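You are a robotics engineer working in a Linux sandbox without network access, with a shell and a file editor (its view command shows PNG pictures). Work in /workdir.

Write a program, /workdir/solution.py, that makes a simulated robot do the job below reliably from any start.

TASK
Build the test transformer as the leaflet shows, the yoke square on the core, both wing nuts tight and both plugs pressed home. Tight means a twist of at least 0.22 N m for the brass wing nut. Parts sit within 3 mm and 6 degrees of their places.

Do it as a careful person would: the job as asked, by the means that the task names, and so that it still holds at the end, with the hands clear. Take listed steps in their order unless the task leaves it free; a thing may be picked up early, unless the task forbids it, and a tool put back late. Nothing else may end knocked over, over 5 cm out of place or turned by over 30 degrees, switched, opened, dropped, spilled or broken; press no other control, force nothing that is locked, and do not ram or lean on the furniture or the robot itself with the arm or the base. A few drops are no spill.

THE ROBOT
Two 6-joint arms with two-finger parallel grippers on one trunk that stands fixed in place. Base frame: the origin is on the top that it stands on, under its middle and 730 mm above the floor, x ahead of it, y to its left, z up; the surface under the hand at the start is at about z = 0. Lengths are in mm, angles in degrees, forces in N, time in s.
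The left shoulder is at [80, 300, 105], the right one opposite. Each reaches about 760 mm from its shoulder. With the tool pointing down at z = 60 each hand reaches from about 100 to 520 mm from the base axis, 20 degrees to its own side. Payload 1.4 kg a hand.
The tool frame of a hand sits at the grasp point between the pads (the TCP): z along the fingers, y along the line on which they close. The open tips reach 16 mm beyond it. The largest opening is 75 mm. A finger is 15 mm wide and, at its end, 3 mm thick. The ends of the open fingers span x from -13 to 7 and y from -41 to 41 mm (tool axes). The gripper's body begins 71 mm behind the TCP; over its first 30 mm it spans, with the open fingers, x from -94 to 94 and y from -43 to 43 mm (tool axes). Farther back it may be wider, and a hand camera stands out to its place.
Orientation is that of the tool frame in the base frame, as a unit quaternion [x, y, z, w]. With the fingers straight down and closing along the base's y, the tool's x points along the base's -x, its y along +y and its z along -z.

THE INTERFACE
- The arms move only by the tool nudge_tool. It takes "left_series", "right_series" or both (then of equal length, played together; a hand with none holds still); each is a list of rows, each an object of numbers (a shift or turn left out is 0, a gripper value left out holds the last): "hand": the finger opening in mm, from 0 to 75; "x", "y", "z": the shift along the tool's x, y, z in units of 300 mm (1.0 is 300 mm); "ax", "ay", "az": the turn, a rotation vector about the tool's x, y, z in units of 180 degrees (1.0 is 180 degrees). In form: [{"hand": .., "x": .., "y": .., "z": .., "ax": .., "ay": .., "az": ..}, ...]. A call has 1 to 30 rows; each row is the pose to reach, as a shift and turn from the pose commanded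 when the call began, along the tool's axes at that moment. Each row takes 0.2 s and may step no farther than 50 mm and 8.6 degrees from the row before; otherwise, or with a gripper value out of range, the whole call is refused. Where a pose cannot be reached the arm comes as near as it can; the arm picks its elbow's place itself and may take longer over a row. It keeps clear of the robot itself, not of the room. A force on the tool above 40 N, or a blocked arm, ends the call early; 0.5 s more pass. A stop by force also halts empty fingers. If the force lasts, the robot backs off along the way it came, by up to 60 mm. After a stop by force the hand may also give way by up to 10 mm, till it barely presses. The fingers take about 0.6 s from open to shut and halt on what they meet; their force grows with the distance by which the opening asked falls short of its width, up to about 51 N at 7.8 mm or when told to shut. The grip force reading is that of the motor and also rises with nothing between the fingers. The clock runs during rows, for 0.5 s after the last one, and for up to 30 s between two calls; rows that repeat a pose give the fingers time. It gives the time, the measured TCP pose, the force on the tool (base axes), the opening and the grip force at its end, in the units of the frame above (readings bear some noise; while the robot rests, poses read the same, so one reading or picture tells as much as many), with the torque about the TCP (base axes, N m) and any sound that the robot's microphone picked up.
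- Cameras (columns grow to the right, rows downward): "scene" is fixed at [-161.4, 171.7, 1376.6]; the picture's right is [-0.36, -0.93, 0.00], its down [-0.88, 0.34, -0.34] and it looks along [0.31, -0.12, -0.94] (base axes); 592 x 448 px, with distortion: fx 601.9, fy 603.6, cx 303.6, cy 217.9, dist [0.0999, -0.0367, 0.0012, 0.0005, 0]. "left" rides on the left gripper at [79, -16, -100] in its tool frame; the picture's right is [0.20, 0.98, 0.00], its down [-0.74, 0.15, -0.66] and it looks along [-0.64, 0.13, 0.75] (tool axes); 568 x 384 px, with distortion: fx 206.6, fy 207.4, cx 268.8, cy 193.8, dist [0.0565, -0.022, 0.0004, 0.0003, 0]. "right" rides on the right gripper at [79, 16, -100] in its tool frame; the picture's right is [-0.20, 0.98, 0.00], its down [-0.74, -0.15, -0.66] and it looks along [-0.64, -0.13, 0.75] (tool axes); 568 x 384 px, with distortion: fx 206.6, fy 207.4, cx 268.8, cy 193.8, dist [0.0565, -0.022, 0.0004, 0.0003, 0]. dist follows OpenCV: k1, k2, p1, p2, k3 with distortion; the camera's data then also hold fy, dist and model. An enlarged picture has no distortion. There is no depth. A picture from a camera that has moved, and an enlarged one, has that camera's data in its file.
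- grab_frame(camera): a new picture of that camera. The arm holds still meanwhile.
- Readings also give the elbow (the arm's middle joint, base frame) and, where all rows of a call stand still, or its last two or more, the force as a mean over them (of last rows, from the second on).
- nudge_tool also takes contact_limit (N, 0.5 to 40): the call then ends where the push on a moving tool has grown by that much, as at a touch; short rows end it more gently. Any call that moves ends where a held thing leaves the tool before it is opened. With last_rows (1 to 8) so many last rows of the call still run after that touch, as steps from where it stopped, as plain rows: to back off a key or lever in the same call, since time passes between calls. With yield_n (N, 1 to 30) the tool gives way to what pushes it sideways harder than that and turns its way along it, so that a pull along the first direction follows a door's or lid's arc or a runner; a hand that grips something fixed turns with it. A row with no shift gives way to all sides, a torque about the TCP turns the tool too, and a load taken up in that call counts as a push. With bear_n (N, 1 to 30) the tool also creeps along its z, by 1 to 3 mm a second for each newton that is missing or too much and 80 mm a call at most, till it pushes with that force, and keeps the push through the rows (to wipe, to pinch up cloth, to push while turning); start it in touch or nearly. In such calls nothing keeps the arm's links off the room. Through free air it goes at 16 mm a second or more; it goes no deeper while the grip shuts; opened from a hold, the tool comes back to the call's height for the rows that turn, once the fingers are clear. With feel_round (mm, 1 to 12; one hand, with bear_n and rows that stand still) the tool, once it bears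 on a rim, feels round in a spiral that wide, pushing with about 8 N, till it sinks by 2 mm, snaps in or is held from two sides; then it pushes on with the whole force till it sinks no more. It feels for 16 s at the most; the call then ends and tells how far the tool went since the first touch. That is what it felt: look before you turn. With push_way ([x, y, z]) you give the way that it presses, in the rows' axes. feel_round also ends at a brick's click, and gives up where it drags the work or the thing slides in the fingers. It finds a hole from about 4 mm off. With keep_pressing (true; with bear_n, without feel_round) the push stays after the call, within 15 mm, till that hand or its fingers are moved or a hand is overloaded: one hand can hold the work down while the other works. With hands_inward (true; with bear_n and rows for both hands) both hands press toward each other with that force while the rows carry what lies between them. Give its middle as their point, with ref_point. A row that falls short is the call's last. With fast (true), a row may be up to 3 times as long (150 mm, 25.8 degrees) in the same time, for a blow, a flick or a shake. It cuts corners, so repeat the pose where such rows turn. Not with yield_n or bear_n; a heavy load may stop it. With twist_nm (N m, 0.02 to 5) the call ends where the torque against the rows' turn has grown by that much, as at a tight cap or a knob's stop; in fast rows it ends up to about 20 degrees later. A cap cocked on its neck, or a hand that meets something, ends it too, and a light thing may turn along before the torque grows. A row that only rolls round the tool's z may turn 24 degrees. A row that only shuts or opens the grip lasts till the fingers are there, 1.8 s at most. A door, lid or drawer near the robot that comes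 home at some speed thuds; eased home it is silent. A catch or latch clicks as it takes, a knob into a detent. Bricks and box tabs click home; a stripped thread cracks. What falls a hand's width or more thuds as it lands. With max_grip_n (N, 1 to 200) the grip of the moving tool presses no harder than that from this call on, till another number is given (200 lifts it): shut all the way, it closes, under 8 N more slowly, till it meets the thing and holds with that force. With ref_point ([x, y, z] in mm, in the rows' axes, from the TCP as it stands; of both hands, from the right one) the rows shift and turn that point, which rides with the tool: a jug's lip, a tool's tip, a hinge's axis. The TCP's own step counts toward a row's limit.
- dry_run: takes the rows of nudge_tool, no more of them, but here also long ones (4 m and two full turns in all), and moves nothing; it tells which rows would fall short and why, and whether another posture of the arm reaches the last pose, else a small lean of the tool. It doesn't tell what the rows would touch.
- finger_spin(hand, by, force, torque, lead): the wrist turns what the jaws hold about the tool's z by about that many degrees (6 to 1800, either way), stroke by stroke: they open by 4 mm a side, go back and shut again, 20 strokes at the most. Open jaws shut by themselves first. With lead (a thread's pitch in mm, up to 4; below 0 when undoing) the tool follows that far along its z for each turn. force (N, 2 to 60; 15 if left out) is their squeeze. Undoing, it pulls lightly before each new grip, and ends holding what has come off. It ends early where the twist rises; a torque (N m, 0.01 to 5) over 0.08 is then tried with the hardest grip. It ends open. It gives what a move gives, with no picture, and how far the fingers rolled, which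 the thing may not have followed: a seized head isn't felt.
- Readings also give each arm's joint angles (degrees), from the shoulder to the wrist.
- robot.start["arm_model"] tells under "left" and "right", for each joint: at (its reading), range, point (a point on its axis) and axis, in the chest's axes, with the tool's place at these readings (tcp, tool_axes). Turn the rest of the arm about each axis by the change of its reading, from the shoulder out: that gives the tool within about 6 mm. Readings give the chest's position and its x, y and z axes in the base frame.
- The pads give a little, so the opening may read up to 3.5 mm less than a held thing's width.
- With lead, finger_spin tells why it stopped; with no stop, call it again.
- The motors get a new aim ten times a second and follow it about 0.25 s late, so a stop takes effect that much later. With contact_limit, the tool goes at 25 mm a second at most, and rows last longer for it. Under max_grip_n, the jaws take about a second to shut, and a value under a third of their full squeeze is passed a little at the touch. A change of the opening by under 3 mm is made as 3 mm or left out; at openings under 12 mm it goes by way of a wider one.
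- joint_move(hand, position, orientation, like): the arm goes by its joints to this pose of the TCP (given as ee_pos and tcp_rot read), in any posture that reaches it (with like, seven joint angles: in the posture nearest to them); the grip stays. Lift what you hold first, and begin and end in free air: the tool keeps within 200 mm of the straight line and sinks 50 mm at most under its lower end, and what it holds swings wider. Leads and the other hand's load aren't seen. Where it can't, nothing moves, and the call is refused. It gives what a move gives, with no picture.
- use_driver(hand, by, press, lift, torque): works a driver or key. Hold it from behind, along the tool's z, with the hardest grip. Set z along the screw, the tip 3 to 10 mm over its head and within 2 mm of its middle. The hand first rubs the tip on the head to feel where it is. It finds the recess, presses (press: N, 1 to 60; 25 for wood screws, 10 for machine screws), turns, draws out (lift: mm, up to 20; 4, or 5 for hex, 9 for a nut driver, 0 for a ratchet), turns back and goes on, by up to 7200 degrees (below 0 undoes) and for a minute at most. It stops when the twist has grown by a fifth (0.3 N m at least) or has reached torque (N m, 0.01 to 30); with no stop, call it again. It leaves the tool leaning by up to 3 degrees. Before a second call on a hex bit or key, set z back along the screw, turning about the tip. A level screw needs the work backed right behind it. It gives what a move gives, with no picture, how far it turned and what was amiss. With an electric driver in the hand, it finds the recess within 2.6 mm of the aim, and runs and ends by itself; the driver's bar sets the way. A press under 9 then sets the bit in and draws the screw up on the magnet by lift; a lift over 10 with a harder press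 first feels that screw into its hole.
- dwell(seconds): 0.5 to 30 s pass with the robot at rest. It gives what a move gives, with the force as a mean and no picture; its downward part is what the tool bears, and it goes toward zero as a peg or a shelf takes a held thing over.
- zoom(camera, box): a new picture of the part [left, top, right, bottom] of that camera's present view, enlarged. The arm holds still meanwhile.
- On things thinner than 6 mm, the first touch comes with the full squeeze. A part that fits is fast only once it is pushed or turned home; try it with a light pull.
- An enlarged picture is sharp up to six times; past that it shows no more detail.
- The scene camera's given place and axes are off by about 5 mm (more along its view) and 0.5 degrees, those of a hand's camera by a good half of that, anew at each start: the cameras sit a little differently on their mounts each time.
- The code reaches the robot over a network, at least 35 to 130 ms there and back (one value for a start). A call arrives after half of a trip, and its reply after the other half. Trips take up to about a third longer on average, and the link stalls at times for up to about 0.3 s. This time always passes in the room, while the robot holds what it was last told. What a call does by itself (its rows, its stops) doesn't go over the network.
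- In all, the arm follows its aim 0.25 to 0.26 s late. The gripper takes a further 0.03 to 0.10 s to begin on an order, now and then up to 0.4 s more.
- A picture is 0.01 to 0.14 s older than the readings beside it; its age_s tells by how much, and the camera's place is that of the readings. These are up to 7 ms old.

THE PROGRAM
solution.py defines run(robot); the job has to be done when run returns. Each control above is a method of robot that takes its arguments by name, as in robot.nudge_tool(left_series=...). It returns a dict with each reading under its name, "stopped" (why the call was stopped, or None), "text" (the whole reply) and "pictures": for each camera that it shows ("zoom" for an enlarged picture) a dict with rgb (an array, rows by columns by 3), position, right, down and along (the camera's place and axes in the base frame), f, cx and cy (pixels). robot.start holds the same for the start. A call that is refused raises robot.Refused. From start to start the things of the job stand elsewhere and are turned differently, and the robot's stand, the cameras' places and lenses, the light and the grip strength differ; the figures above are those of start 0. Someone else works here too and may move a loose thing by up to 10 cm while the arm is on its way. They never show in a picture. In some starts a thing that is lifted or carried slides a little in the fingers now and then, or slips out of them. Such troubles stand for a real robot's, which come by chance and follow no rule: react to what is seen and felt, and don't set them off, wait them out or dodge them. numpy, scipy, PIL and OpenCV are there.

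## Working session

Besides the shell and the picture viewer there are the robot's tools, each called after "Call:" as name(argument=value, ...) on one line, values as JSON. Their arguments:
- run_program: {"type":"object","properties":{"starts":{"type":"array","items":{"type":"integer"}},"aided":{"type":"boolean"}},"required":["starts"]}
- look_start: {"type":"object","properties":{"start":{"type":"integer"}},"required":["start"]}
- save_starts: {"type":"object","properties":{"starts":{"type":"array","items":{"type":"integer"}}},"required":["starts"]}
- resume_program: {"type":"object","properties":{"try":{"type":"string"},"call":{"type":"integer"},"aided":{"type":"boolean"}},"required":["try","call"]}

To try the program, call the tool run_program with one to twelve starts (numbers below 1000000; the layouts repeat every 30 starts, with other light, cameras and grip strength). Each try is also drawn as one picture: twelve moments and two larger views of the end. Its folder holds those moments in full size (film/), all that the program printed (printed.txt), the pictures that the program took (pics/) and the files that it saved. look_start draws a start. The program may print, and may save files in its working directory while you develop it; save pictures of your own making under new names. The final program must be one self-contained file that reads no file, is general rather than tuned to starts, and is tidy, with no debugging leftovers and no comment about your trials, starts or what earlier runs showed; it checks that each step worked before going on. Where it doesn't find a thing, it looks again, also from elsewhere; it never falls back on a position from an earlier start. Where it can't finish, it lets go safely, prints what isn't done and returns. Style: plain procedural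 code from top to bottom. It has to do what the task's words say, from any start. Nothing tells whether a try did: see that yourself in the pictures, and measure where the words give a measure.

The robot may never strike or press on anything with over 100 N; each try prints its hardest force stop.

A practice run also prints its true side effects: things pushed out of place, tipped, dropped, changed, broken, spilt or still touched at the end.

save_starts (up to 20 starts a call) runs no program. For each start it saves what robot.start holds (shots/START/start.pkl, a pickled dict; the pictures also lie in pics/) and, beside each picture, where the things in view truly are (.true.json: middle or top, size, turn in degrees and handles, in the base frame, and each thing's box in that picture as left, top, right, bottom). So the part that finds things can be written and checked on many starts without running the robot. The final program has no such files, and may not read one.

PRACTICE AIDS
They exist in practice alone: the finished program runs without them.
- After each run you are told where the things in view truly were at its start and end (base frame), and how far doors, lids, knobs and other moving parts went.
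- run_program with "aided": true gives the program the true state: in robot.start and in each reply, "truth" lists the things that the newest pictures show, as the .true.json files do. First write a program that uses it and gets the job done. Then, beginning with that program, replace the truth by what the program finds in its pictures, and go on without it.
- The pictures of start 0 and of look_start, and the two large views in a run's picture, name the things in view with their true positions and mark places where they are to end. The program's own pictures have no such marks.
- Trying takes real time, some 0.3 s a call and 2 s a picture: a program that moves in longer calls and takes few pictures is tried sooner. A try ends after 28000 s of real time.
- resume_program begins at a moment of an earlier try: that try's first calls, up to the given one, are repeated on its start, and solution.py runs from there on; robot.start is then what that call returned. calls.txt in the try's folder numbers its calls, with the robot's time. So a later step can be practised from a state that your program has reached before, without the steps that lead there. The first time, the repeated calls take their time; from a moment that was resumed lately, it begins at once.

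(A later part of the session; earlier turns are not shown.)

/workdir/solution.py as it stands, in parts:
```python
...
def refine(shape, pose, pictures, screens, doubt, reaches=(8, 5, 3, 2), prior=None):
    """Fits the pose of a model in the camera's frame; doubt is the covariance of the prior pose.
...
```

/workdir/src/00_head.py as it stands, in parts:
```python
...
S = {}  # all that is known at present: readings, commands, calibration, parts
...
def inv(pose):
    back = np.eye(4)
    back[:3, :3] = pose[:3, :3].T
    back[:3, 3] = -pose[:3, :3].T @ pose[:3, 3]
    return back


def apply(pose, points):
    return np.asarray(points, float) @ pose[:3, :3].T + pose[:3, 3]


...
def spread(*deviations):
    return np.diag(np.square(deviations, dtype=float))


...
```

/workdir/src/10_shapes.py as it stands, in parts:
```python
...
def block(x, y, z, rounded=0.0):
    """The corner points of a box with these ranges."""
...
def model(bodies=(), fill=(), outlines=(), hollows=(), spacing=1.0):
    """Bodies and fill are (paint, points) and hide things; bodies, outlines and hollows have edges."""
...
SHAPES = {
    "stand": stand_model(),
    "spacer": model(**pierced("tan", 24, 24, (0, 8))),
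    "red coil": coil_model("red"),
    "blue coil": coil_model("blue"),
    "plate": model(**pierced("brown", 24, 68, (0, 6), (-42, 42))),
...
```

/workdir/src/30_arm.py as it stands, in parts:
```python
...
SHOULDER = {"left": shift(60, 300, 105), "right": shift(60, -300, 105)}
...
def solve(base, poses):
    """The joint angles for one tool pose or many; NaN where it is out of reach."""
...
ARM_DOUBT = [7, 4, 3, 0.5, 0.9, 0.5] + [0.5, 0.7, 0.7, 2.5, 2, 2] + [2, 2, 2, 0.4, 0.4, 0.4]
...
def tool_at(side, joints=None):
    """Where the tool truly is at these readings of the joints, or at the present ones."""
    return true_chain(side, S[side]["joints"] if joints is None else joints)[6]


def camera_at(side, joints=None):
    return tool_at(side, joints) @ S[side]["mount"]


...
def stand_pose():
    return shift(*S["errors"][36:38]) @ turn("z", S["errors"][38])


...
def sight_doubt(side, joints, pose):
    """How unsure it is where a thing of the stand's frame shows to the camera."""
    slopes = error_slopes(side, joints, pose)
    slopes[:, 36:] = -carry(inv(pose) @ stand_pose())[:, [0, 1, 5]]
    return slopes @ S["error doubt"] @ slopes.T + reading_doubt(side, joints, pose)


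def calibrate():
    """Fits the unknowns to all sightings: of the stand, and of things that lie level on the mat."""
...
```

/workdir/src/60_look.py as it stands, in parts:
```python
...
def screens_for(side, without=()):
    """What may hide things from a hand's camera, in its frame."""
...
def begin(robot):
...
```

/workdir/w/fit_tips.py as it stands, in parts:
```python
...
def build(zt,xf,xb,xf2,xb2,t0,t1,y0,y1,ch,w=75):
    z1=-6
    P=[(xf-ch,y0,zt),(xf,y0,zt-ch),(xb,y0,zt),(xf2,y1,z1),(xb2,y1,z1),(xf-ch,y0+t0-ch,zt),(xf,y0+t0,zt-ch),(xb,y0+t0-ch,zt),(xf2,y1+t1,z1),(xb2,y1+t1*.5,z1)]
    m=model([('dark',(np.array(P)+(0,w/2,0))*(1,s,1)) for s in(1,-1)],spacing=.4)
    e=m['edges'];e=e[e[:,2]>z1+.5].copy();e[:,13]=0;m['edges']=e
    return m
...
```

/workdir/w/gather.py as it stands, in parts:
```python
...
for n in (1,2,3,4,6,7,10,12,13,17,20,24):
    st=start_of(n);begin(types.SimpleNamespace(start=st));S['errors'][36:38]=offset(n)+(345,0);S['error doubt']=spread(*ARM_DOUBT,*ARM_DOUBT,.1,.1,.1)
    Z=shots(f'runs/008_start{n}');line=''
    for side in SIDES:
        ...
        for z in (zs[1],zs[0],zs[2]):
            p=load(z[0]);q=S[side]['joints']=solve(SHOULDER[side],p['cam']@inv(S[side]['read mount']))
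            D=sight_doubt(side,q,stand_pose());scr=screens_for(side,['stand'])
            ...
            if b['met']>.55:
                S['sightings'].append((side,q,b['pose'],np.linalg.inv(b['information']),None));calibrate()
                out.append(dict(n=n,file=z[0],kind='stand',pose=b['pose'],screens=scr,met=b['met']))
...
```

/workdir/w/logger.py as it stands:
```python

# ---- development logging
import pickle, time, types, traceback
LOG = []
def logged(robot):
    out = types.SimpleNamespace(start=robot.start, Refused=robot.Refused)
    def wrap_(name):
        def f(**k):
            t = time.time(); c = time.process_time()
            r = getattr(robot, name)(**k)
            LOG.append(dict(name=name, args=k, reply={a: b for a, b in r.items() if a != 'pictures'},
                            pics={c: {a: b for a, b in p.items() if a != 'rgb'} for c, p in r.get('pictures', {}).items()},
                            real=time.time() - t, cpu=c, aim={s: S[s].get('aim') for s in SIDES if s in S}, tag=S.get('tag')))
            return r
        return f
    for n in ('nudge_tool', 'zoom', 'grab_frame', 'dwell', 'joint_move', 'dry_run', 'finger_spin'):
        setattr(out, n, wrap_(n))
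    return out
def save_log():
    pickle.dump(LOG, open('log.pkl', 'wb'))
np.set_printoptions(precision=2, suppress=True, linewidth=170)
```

View /workdir/w/a.png

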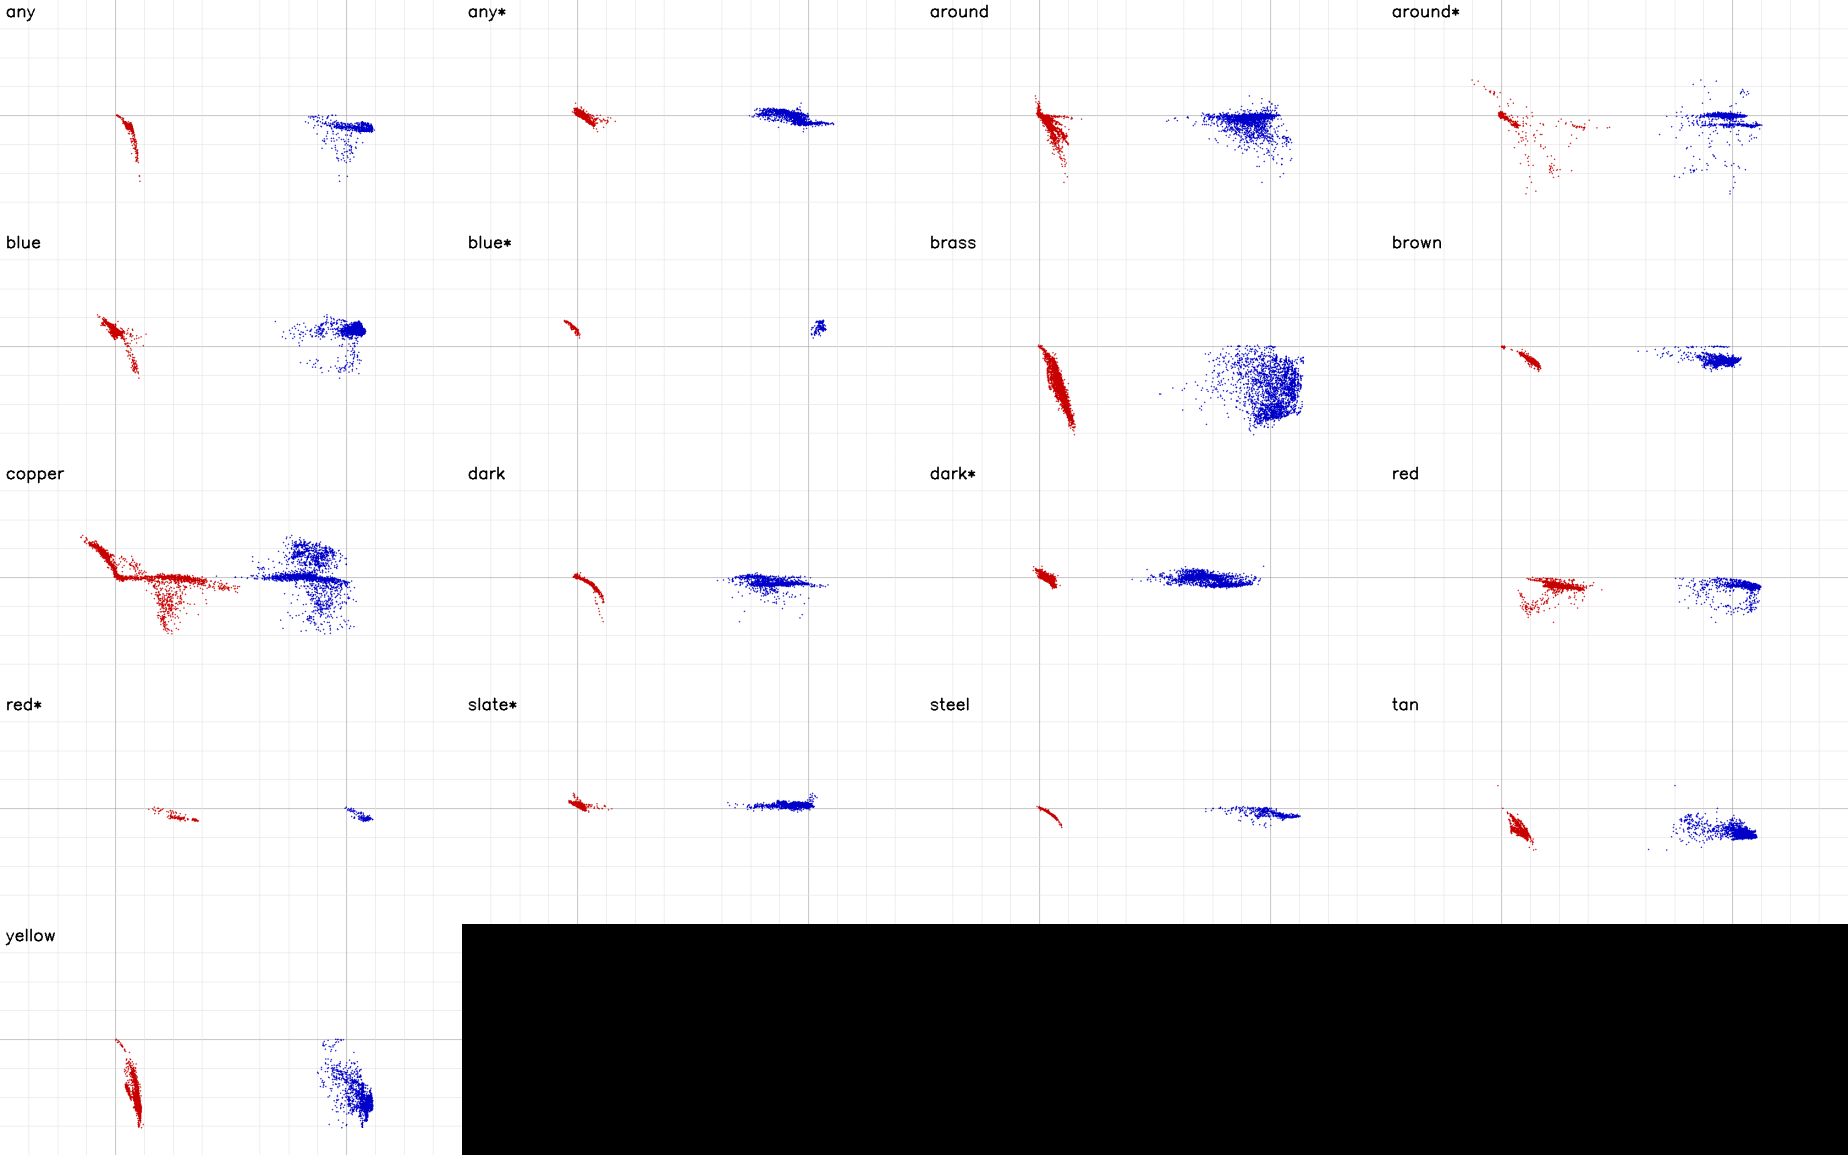

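```bash
cd /workdir && cat > w/fit_more.py <<'EOF'
import sys; sys.path.insert(0,'/workdir/w')
from dev import *
O=pickle.load(open('w/gather.pkl','rb'))
def run_(kind,build,names,x0,fixed,thr,sd,reach=8):
    V=[dict(pic=load(o['file']),pose=o['pose'],screens=o['screens'],doubt=spread(*sd)) for o in O if o['kind']==kind and o['met']>thr][:14]
    x=fit_dims(build,names.split(),x0,V,rounds=5,fixed=fixed,reach=reach,verbose=False);x=fit_dims(build,names.split(),x,V,rounds=4,fixed=fixed)
    m=build(*x);return [overlay(v['pic'],[(m,v['pose'])],v['screens'],1) for v in V[:2]]
ims=run_('holder',lambda x,y,h:model([('tan',block((-x,x),(-y,y),(0,h)))]),'x y h',[13,62,16],(),.55,(2,2,.05,.02,.02,1))
def sup(base):
    def b(x,y0,y1): return model([('tan',block((-x,x),(s*y0,s*y1),(-12,-.2))) for s in(1,-1)]+[('tan',base)])
    return b
ims+=run_('plate',sup(block((-24,24),(-68,68),(0,6))),'x y0 y1',[30,58,66],(),.85,(.1,.1,.1,.1,.1,.1))
ims+=run_('bar',sup(block((-11,11),(-102,102),(0,8))),'x y0 y1',[25,56,64],(),.85,(.1,.1,.1,.1,.1,.1))
tile(ims,3,'w/a.png')
for kind in ('spacer','red coil','blue coil','plate','yoke','bar','lamp plug','bridging plug'):
    z=np.array([o['world'][2,3] for o in O if o['kind']==kind and o['met']>.7]);print(kind,len(z),np.median(z).round(2),z.std().round(2))
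EOF
python3 w/fit_more.py
```

```text
sd x=0.03 y=0.12 h=0.23
met 0.90 x=16.06 y=64.61 h=0.03
met 0.90 x=16.06 y=64.64 h=0.01
sd x=0.03 y=0.16 h=0.14
sd x=0.05 y0=0.05 y1=0.06
met 0.97 x=29.95 y0=59.43 y1=66.99
met 0.97 x=29.95 y0=59.43 y1=66.98
sd x=0.05 y0=0.05 y1=0.06
sd x=0.17 y0=0.14 y1=0.12
met 0.90 x=24.63 y0=56.19 y1=63.59
met 0.91 x=24.63 y0=56.19 y1=63.63
sd x=0.18 y0=0.15 y1=0.14
spacer 36 9.96 0.4
red coil 16 9.83 0.57
blue coil 14 9.37 0.43
plate 14 21.64 0.77
yoke 22 9.85 0.67
bar 3 20.33 0.21
lamp plug 9 17.06 0.17
bridging plug 21 17.03 3.6
```

```bash
cd /workdir && cat > w/fine.py <<'EOF'
import sys; sys.path.insert(0,'/workdir/w')
from dev import *
import types
O=pickle.load(open('w/gather.pkl','rb'))
for n in (4,20,24,1,13,17,2,6,10,3,7):
    st=start_of(n);begin(types.SimpleNamespace(start=st));S['errors'][36:38]=offset(n)+(345,0);S['error doubt']=spread(*ARM_DOUBT,*ARM_DOUBT,.1,.1,.1)
    Z=shots(f'runs/008_start{n}');F={o['file']:o for o in O if o['kind']=='stand'}
    for z in Z:
        if z[0] in F:
            side=z[1];q=solve(SHOULDER[side],load(z[0])['cam']@inv(S[side]['read mount']));S['sightings'].append((side,q,F[z[0]]['pose'],np.eye(6)*.01,None))
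    calibrate();R={}
    for z in Z:
        if not z[2].startswith('v'): continue
        side=z[1];p=load(z[0]);q=S[side]['joints']=solve(SHOULDER[side],p['cam']@inv(S[side]['read mount']))
        f=refine(SHAPES['stand'],inv(camera_at(side))@stand_pose(),[p],screens_for(side,['stand']),sight_doubt(side,q,stand_pose())*4,reaches=(12,8,5,3,2))
        true=stand_pose()@inv(f['pose'])@inv(S[side]['mount']);aim=tool_at(side,z[3]['aim'][side]);rd=tool_at(side);ee=tool_at(side,solve(SHOULDER[side],tcp_of(z[4],side)))
        tip=lambda T:apply(T,(0,0,12))
        R.setdefault(z[2],[]).append(np.r_[tip(true)-tip(aim),tip(true)-tip(rd),tip(true)-tip(ee),q-z[3]['aim'][side]])
    for k,v in R.items():
        v=np.array(v)
        if 'dwell' in k: print('     dwell',v[0,:3]-R[k.replace('dwell','set')][4][:3]);continue
        print(n,k,'true-aim',v[:,:3].mean(0),v[:,:3].std(0),'true-cam',v[:,3:6].std(0),'true-ee',v[:,6:9].std(0),'q',v[:,9:].std(0), ('drift '+str((v-np.array(R[k.replace('down','set')]))[:,:3].mean(0))+str((v-np.array(R[k.replace('down','set')]))[:,:3].std(0))) if 'down' in k else '')
EOF
python3 w/fine.py
```

```text
4 v0 set true-aim [ 1.1   0.94 -1.04] [0.44 0.39 0.55] true-cam [0.2  0.13 0.11] true-ee [0.11 0.12 0.15] q [0.07 0.07 0.17 0.18 0.12 0.11] 
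4 v0 down true-aim [ 0.6   0.61 -1.32] [0.31 0.19 0.21] true-cam [0.07 0.11 0.08] true-ee [0.1  0.11 0.09] q [0.06 0.17 0.24 0.2  0.1  0.09] drift [-0.5  -0.33 -0.29][0.41 0.33 0.65]
     dwell [-0.06  0.   -0.01]
20 v0 set true-aim [0.83 0.44 0.35] [0.37 0.76 0.51] true-cam [0.11 0.25 0.06] true-ee [0.17 0.43 0.12] q [0.09 0.09 0.17 0.14 0.16 0.12] 
20 v0 down true-aim [0.44 0.25 0.24] [0.23 0.51 0.35] true-cam [0.24 0.27 0.09] true-ee [0.17 0.29 0.11] q [0.12 0.11 0.19 0.18 0.14 0.1 ] drift [-0.39 -0.2  -0.1 ][0.47 0.53 0.56]
     dwell [-0.06 -0.03 -0.02]
24 v0 set true-aim [0.81 1.3  0.45] [0.65 0.34 0.41] true-cam [0.08 0.13 0.14] true-ee [0.11 0.15 0.12] q [0.14 0.14 0.2  0.14 0.1  0.11] 
24 v0 down true-aim [0.38 1.15 0.57] [0.29 0.51 0.35] true-cam [0.25 0.31 0.09] true-ee [0.26 0.29 0.09] q [0.11 0.18 0.22 0.2  0.11 0.09] drift [-0.43 -0.16  0.12][0.6  0.3  0.73]
     dwell [-0.04 -0.   -0.04]
1 v1 set true-aim [ 0.12 -0.24  1.14] [0.41 0.48 0.96] true-cam [0.32 0.4  0.08] true-ee [0.43 0.39 0.1 ] q [0.05 0.09 0.13 0.09 0.04 0.07] 
1 v1 down true-aim [ 0.23 -0.52 -0.39] [0.47 0.35 0.66] true-cam [0.34 0.36 0.1 ] true-ee [0.36 0.33 0.16] q [0.06 0.07 0.19 0.14 0.04 0.07] drift [ 0.11 -0.28 -1.53][0.22 0.36 1.16]
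     dwell [-0.01  0.01 -0.07]
13 v1 set true-aim [-0.47 -0.79  0.43] [0.52 0.65 0.75] true-cam [0.37 0.33 0.06] true-ee [0.37 0.41 0.13] q [0.05 0.2  0.09 0.08 0.04 0.07] 
13 v1 down true-aim [-0.43 -0.94 -0.37] [0.5  0.46 0.75] true-cam [0.33 0.28 0.13] true-ee [0.33 0.31 0.12] q [0.08 0.11 0.19 0.11 0.04 0.08] drift [ 0.04 -0.15 -0.8 ][0.25 0.45 0.75]
     dwell [ 0.01  0.05 -0.02]
17 v1 set true-aim [-1.71 -1.5  -0.97] [0.37 0.51 0.85] true-cam [0.29 0.3  0.11] true-ee [0.33 0.23 0.13] q [0.08 0.19 0.2  0.14 0.03 0.05] 
17 v1 down true-aim [-1.48 -1.89 -0.96] [0.38 0.43 0.81] true-cam [0.36 0.39 0.1 ] true-ee [0.42 0.42 0.14] q [0.07 0.12 0.07 0.06 0.03 0.06] drift [ 0.23 -0.39  0.02][0.4  0.51 0.86]
     dwell [-0.02  0.06 -0.05]
2 v2 set true-aim [-0.53  0.02 -0.79] [0.43 0.46 0.39] true-cam [0.2 0.3 0.1] true-ee [0.22 0.21 0.13] q [0.05 0.07 0.1  0.12 0.09 0.09] 
2 v2 down true-aim [-0.47 -0.1   0.15] [0.3  0.32 0.52] true-cam [0.21 0.16 0.12] true-ee [0.15 0.27 0.09] q [0.09 0.06 0.15 0.15 0.09 0.1 ] drift [ 0.06 -0.12  0.94][0.23 0.25 0.76]
     dwell [-0.03 -0.02 -0.  ]
6 v2 set true-aim [-1.07  0.84 -0.75] [0.5  0.47 0.29] true-cam [0.22 0.21 0.09] true-ee [0.26 0.22 0.1 ] q [0.07 0.05 0.1  0.12 0.12 0.15] 
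6 v2 down true-aim [-1.15  0.76 -0.39] [0.41 0.45 0.42] true-cam [0.26 0.28 0.12] true-ee [0.32 0.28 0.09] q [0.06 0.07 0.11 0.11 0.12 0.15] drift [-0.07 -0.08  0.36][0.22 0.21 0.55]
     dwell [ 0.01 -0.01 -0.  ]
10 v2 set true-aim [-0.37 -1.39 -0.39] [0.5  0.62 0.39] true-cam [0.15 0.28 0.17] true-ee [0.24 0.26 0.17] q [0.1  0.07 0.13 0.14 0.11 0.1 ] 
10 v2 down true-aim [-0.19 -1.71  0.33] [0.25 0.54 0.3 ] true-cam [0.34 0.38 0.09] true-ee [0.3  0.42 0.11] q [0.04 0.11 0.17 0.22 0.1  0.1 ] drift [ 0.18 -0.32  0.72][0.31 0.28 0.44]
     dwell [-0.03  0.02  0.04]
3 v3 set true-aim [-0.03  0.46 -1.15] [0.73 0.57 0.19] true-cam [0.26 0.26 0.09] true-ee [0.29 0.29 0.07] q [0.1  0.13 0.12 0.09 0.05 0.17] 
     dwell [ 0.02 -0.    0.01]
7 v3 set true-aim [-0.5  -0.47 -0.03] [0.92 0.65 0.37] true-cam [0.23 0.29 0.05] true-ee [0.24 0.35 0.13] q [0.16 0.17 0.19 0.14 0.08 0.17] 
     dwell [0. 0. 0.]
```

```bash
cd /workdir && ls -la . src w runs && cat mk.sh && wc -l src/*.py && cat src/00_head.py src/10_shapes.py
```

```text
.:
total 72
drwxr-xr-x  8 agent agent  4096 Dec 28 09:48 .
drwxr-xr-x 22 root  root   4096 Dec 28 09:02 ..
-rwxr-xr-x  1 agent agent   303 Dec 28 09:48 mk.sh
drwxr-xr-x  2 agent agent  4096 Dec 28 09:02 pics
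drwxr-xr-x 21 agent agent  4096 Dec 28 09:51 runs
drwxr-xr-x 32 agent agent  4096 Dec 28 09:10 shots
-rw-r--r--  1 agent agent 36830 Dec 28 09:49 solution.py
drwxr-xr-x  2 agent agent  4096 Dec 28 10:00 src
drwxr-xr-x  3 agent agent  4096 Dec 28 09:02 start0
drwxr-xr-x  2 agent agent  4096 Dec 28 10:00 w

runs:
total 84
drwxr-xr-x 21 agent agent 4096 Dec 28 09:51 .
drwxr-xr-x  8 agent agent 4096 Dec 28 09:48 ..
drwxr-xr-x  3 agent agent 4096 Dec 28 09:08 002_start1
drwxr-xr-x  4 agent agent 4096 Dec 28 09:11 004_start0
drwxr-xr-x  4 agent agent 4096 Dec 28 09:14 005_start0
drwxr-xr-x  4 agent agent 4096 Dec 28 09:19 006_start0
drwxr-xr-x  4 agent agent 4096 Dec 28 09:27 007_start0
drwxr-xr-x  4 agent agent 4096 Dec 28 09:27 007_start5
drwxr-xr-x  4 agent agent 4096 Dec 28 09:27 007_start9
drwxr-xr-x  4 agent agent 4096 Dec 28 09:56 008_start1
drwxr-xr-x  4 agent agent 4096 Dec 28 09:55 008_start10
drwxr-xr-x  4 agent agent 4096 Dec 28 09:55 008_start12
drwxr-xr-x  4 agent agent 4096 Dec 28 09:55 008_start13
drwxr-xr-x  4 agent agent 4096 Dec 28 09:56 008_start17
drwxr-xr-x  4 agent agent 4096 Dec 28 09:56 008_start2
drwxr-xr-x  4 agent agent 4096 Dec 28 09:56 008_start20
drwxr-xr-x  4 agent agent 4096 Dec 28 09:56 008_start24
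drwxr-xr-x  4 agent agent 4096 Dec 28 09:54 008_start3
drwxr-xr-x  4 agent agent 4096 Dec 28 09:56 008_start4
drwxr-xr-x  4 agent agent 4096 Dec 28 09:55 008_start6
drwxr-xr-x  4 agent agent 4096 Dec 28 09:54 008_start7

src:
total 60
drwxr-xr-x 2 agent agent 4096 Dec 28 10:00 .
drwxr-xr-x 8 agent agent 4096 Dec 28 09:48 ..
-rw-r--r-- 1 agent agent 2477 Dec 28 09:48 00_head.py
-rw-r--r-- 1 agent agent 6047 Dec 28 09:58 10_shapes.py
-rw-r--r-- 1 agent agent 6868 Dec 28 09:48 20_fit.py
-rw-r--r-- 1 agent agent 1509 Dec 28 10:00 25_paint.py
-rw-r--r-- 1 agent agent 5588 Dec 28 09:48 30_arm.py
-rw-r--r-- 1 agent agent 6084 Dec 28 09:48 40_room.py
-rw-r--r-- 1 agent agent 2279 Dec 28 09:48 50_move.py
-rw-r--r-- 1 agent agent 4124 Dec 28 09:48 60_look.py

w:
total 13244
drwxr-xr-x 2 agent agent    4096 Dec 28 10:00 .
drwxr-xr-x 8 agent agent    4096 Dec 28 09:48 ..
-rw-r--r-- 1 agent agent 1498220 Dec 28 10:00 a.png
-rw-r--r-- 1 agent agent     911 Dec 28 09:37 armfit.py
-rw-r--r-- 1 agent agent    1697 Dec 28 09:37 armfit2.py
-rw-r--r-- 1 agent agent 3878317 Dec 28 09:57 b.png
-rw-r--r-- 1 agent agent    2116 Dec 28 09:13 base0.py
-rw-r--r-- 1 agent agent    5632 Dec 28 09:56 dev.py
-rw-r--r-- 1 agent agent    1361 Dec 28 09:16 e1.py
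-rw-r--r-- 1 agent agent    1614 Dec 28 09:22 e2.py
-rw-r--r-- 1 agent agent    2897 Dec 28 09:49 e3.py
-rw-r--r-- 1 agent agent    1728 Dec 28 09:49 fake.py
-rw-r--r-- 1 agent agent    1697 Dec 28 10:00 fine.py
-rw-r--r-- 1 agent agent    1251 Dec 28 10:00 fit_more.py
-rw-r--r-- 1 agent agent    3745 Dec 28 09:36 fit_parts.py
-rw-r--r-- 1 agent agent    1736 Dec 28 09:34 fit_stand.py
-rw-r--r-- 1 agent agent     829 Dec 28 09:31 fit_stand2.py
-rw-r--r-- 1 agent agent    1024 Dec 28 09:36 fit_stand3.py
-rw-r--r-- 1 agent agent    2979 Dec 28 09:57 fit_tips.py
-rw-r--r-- 1 agent agent 1053830 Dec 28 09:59 gather.pkl
-rw-r--r-- 1 agent agent    3063 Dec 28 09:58 gather.py
-rw-r--r-- 1 agent agent    3772 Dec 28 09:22 kin.py
-rw-r--r-- 1 agent agent     984 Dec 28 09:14 kin0.py
-rw-r--r-- 1 agent agent    4729 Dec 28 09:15 l0.py
-rw-r--r-- 1 agent agent     967 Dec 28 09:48 logger.py
-rw-r--r-- 1 agent agent 6031740 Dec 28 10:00 paints.pkl
-rw-r--r-- 1 agent agent    1920 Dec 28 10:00 paints.py
-rw-r--r-- 1 agent agent    1474 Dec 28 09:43 play.py
-rw-r--r-- 1 agent agent     862 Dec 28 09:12 sheet.py
-rw-r--r-- 1 agent agent  309342 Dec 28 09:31 standviews.pkl
-rw-r--r-- 1 agent agent  328890 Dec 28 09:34 standviews2.pkl
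-rw-r--r-- 1 agent agent  328924 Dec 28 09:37 standviews3.pkl
-rw-r--r-- 1 agent agent    1158 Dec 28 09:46 t1.py
-rw-r--r-- 1 agent agent    2350 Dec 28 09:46 t2.py
#!/bin/bash
# mk.sh [experiment.py]: builds solution.py
cd /workdir
if [ -n "$1" ]; then cat src/*.py w/logger.py "$@" > solution.py; else cat src/*.py > solution.py; fi
python3 -m pyflakes solution.py 2>/dev/null | head; python3 -c "import ast;ast.parse(open('solution.py').read())"; wc -l solution.py
   96 src/00_head.py
  120 src/10_shapes.py
  129 src/20_fit.py
   26 src/25_paint.py
  128 src/30_arm.py
  124 src/40_room.py
   51 src/50_move.py
   89 src/60_look.py
  763 total
"""Builds the test transformer of the leaflet with two arms and their hand cameras.

Every part is a small solid model whose edges are fitted to enlarged pictures. The
fits also calibrate the arms, whose readings are off by degrees, and guide each part
onto its place. Lengths are in mm, angles in degrees, poses are 4 x 4 matrices.
"""
from functools import lru_cache

import cv2
import numpy as np
from scipy.spatial import ConvexHull
from scipy.spatial.transform import Rotation

cv2.setNumThreads(1)
EYE = np.eye(4)
SIDES = ("left", "right")
S = {}  # all that is known at present: readings, commands, calibration, parts


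# ---------------------------------------------------------------- poses

def shift(x=0.0, y=0.0, z=0.0):
    pose = np.eye(4)
    pose[:3, 3] = x, y, z
    return pose


def turn(axis, degrees):
    i, j = {"x": (1, 2), "y": (2, 0), "z": (0, 1)}[axis]
    pose = np.eye(4)
    pose[i, i] = pose[j, j] = np.cos(np.radians(degrees))
    pose[j, i] = np.sin(np.radians(degrees))
    pose[i, j] = -pose[j, i]
    return pose


def inv(pose):
    back = np.eye(4)
    back[:3, :3] = pose[:3, :3].T
    back[:3, 3] = -pose[:3, :3].T @ pose[:3, 3]
    return back


def apply(pose, points):
    return np.asarray(points, float) @ pose[:3, :3].T + pose[:3, 3]


def from_six(six):
    """The pose of a shift and a rotation vector."""
    pose = shift(*six[:3])
    pose[:3, :3] = cv2.Rodrigues(np.radians(np.asarray(six[3:], float)))[0]
    return pose


def to_six(pose):
    return np.r_[pose[:3, 3], np.degrees(Rotation.from_matrix(pose[:3, :3]).as_rotvec())]


def carry(pose):
    """The matrix that takes a small shift and turn from a pose's own frame into the outer one."""
    x, y, z = np.radians(pose[:3, 3])
    matrix = np.kron(np.eye(2), pose[:3, :3])
    matrix[:3, 3:] = np.array([[0, -z, y], [z, 0, -x], [-y, x, 0]]) @ pose[:3, :3]
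    return matrix


def spread(*deviations):
    return np.diag(np.square(deviations, dtype=float))


def between(a, b, share):
    return a @ from_six(share * to_six(inv(a) @ b))


def apart(a, b):
    """How far two poses are from each other: (mm, degrees)."""
    six = to_six(inv(a) @ b)
    return norm(six[:3]), norm(six[3:])


def norm(v):
    return np.linalg.norm(v, axis=-1)


def unit(v):
    return v / np.maximum(norm(v), 1e-9)[..., None]


def wrap(degrees, period=360.0):
    return (degrees + period / 2) % period - period / 2


def bearing(v):
    return np.degrees(np.arctan2(v[1], v[0]))


# ---------------------------------------------------------------- solid models

def block(x, y, z, rounded=0.0):
    """The corner points of a box with these ranges."""
    corners = np.array([(a, b, c) for a in x for b in y for c in z], float)
    if not rounded:
        return corners
    out = np.sign(corners - corners.mean(0))
    ways = unit(np.array([(a, b, 3 - a - b) for a in range(4) for b in range(4 - a)], float))
    return (corners[:, None] + rounded * out[:, None] * (ways - 1)).reshape(-1, 3)


def rod(x, y, rings, facets=16):
    """The points of an upright round body with rings of (radius, z)."""
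    a = np.arange(facets) * 2 * np.pi / facets
    return np.vstack([np.c_[x + r * np.cos(a), y + r * np.sin(a), np.full(facets, z)] for r, z in rings])


def faces_of(points):
    planes = ConvexHull(points).equations
    return planes[np.unique(planes.round(4), axis=0, return_index=True)[1]]


def edges_of(points, spacing):
    """Samples of a convex body's edges: point, direction, both faces' normals, length, sharpness."""
    hull, rows = ConvexHull(points), []
    for i, corners in enumerate(hull.simplices):
        for k, j in enumerate(hull.neighbors[i]):
            n1, n2 = hull.equations[i, :3], hull.equations[j, :3]
            if j > i and n1 @ n2 < 0.9999:
                a, b = points[corners[k - 1]], points[corners[k - 2]]
                count = int(np.ceil(norm(b - a) / spacing))
                along = a + (b - a) * ((np.arange(count) + 0.5) / count)[:, None]
                rest = np.r_[unit(b - a), n1, n2, norm(b - a) / count, n1 @ n2 < 0.6]
                rows.append(np.c_[along, np.tile(rest, (count, 1))])
    return np.vstack(rows)


def model(bodies=(), fill=(), outlines=(), hollows=(), spacing=1.0):
    """Bodies and fill are (paint, points) and hide things; bodies, outlines and hollows have edges."""
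    edges = [edges_of(p, spacing) for p in (*[p for _, p in bodies], *outlines)]
    for points in hollows:
        rim = edges_of(points, spacing)
        rim[:, 6:12] = 0
        edges.append(rim[rim[:, 13] > 0])
    paints, solids = zip(*bodies, *fill)
    low, high = np.array([p.min(0) for p in solids]), np.array([p.max(0) for p in solids])
    return {"edges": np.vstack([np.zeros((0, 14)), *edges]), "paints": paints,
            "faces": [faces_of(p) for p in solids], "middles": (low + high) / 2, "halves": (high - low) / 2,
            "corners": block(*zip(low.min(0), high.max(0)))}


def pierced(paint, x, y, z, at=(0.0,)):
    """A slab with square holes for the core's legs, as the arguments of model()."""
    h = 13.6
    cuts = [-y] + [c + s for c in at for s in (-h, h)] + [y]
    fill = [block((-x, -h), (-y, y), z), block((h, x), (-y, y), z)]
    fill += [block((-x, x), cuts[i:i + 2], z) for i in range(0, len(cuts), 2)]
    return {"fill": [(paint, p) for p in fill], "outlines": [block((-x, x), (-y, y), z)],
            "hollows": [block((-h, h), (c - h, c + h), z) for c in at]}


def stand_model():
    bodies = [("slate", block((-60, 60), (-105, 105), (14, 28.4), 3.6)), ("dark", block((-13, 13), (-29, 29), (28, 54)))]
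    for s, paint in ((1, "red"), (-1, "blue")):
        bodies += [("dark", block((-13, 13), (s * 29, s * 55), (28, 120))),
                   ("any", rod(0, s * 90, [(6, 28), (6, 145.7)], 6)),
                   ("any", rod(0, s * 90, [(3, 145.7), (3, 167.2), (2.2, 168)])),
                   (paint, block((-54, -42), (s * 27, s * 57), (27, 28.5)))]
        bodies += [("dark", block((t * 13.3, t * 23.8), (s * 18.2, s * 65.7), (28.3, 53.8))) for t in (1, -1)]
    return model(bodies, spacing=1.5)


def coil_model(paint):
    top, bottom = pierced(paint, 28, 28, (47.5, 50)), pierced(paint, 28, 28, (0, 2.5))
    winding = [("copper", block((-25, 25), (-25, 25), (2.5, 44), 3))]
    sockets = [rod(-36.1, y, [(r, 49), (r, 50)], 24) for y in (-9.5, 9.5) for r in (2.3, 3.6)]
    return model([(paint, block((-44, -25), (-18.8, 18.8), (31, 50)))], top["fill"] + bottom["fill"] + winding,
                 top["outlines"] + bottom["outlines"], top["hollows"] + sockets)


def nut_model():
    wing = [(6.5, 1.25), (16.5, 7.9), (17, 9.3), (17, 17.6), (16.3, 19.2), (15.2, 19.9), (10.9, 19.9), (9.9, 19.3), (6.5, 12.1)]
    wings = [np.array([(x, s * y, z) for x in (-1.5, 1.5) for y, z in wing]) for s in (1, -1)]
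    return model([("brass", p) for p in (rod(0, 0, [(7.5, 0), (7.5, 11)], 32), *wings)],
                 hollows=[rod(0, 0, [(3.36, 0), (3.36, 11)], 24)], spacing=0.7)


def plug_model(paint, height, extras=()):
    pins = [("brass", rod(0, y, [(1.88, 0), (1.88, -14), (1.1, -15)])) for y in (-9.5, 9.5)]
    return model([(paint, block((-6.5, 6.5), (-16, 16), (0, height), 2)), *pins, *extras], spacing=0.8)


BULB = rod(0, 0, [(5.9 * np.cos(a), 28.45 + 5.9 * np.sin(a)) for a in np.radians(range(-50, 76, 25))])
SHAPES = {
    "stand": stand_model(),
    "spacer": model(**pierced("tan", 24, 24, (0, 8))),
    "red coil": coil_model("red"),
    "blue coil": coil_model("blue"),
    "plate": model(**pierced("brown", 24, 68, (0, 6), (-42, 42))),
    "yoke": model([("dark", block((-13, 13), (-55, 55), (0, 26)))]),
    "bar": model([("steel", block((-11, 11), (-102, 102), (0, 8)))],
                 hollows=[rod(0, y, [(3.7, 7), (3.7, 8)], 24) for y in (-90, 90)]),
    "nut": nut_model(),
    "bridging plug": plug_model("dark", 26),
    "lamp plug": plug_model("yellow", 18, [("any", rod(0, 0, [(5, 18), (5, 22.45)])), ("any", BULB)]),
    "holder": model([("tan", block((-13, 13), (-60, 60), (0, 16)))]),
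}


def tips_model(opening):
    """The outlines of the fingertips."""
    points = np.array([(5.1, 0, 14.8), (6.2, 0, 13.7), (-5.4, 0, 14.8), (5.1, 1.5, 14.8), (6.2, 2.55, 13.7), (-5.4, 1.5, 14.8),
                       (6.05, -0.1, -6), (-23.1, -0.1, -6), (6.05, 6.2, -6), (-23.1, 3, -6)])
    tips = model([("dark", (points + (0, opening / 2, 0)) * (1, s, 1)) for s in (1, -1)], spacing=0.4)
    tips["edges"] = tips["edges"][tips["edges"][:, 2] > -5.5]
    tips["edges"][:, 13] = 0
    return tips
```

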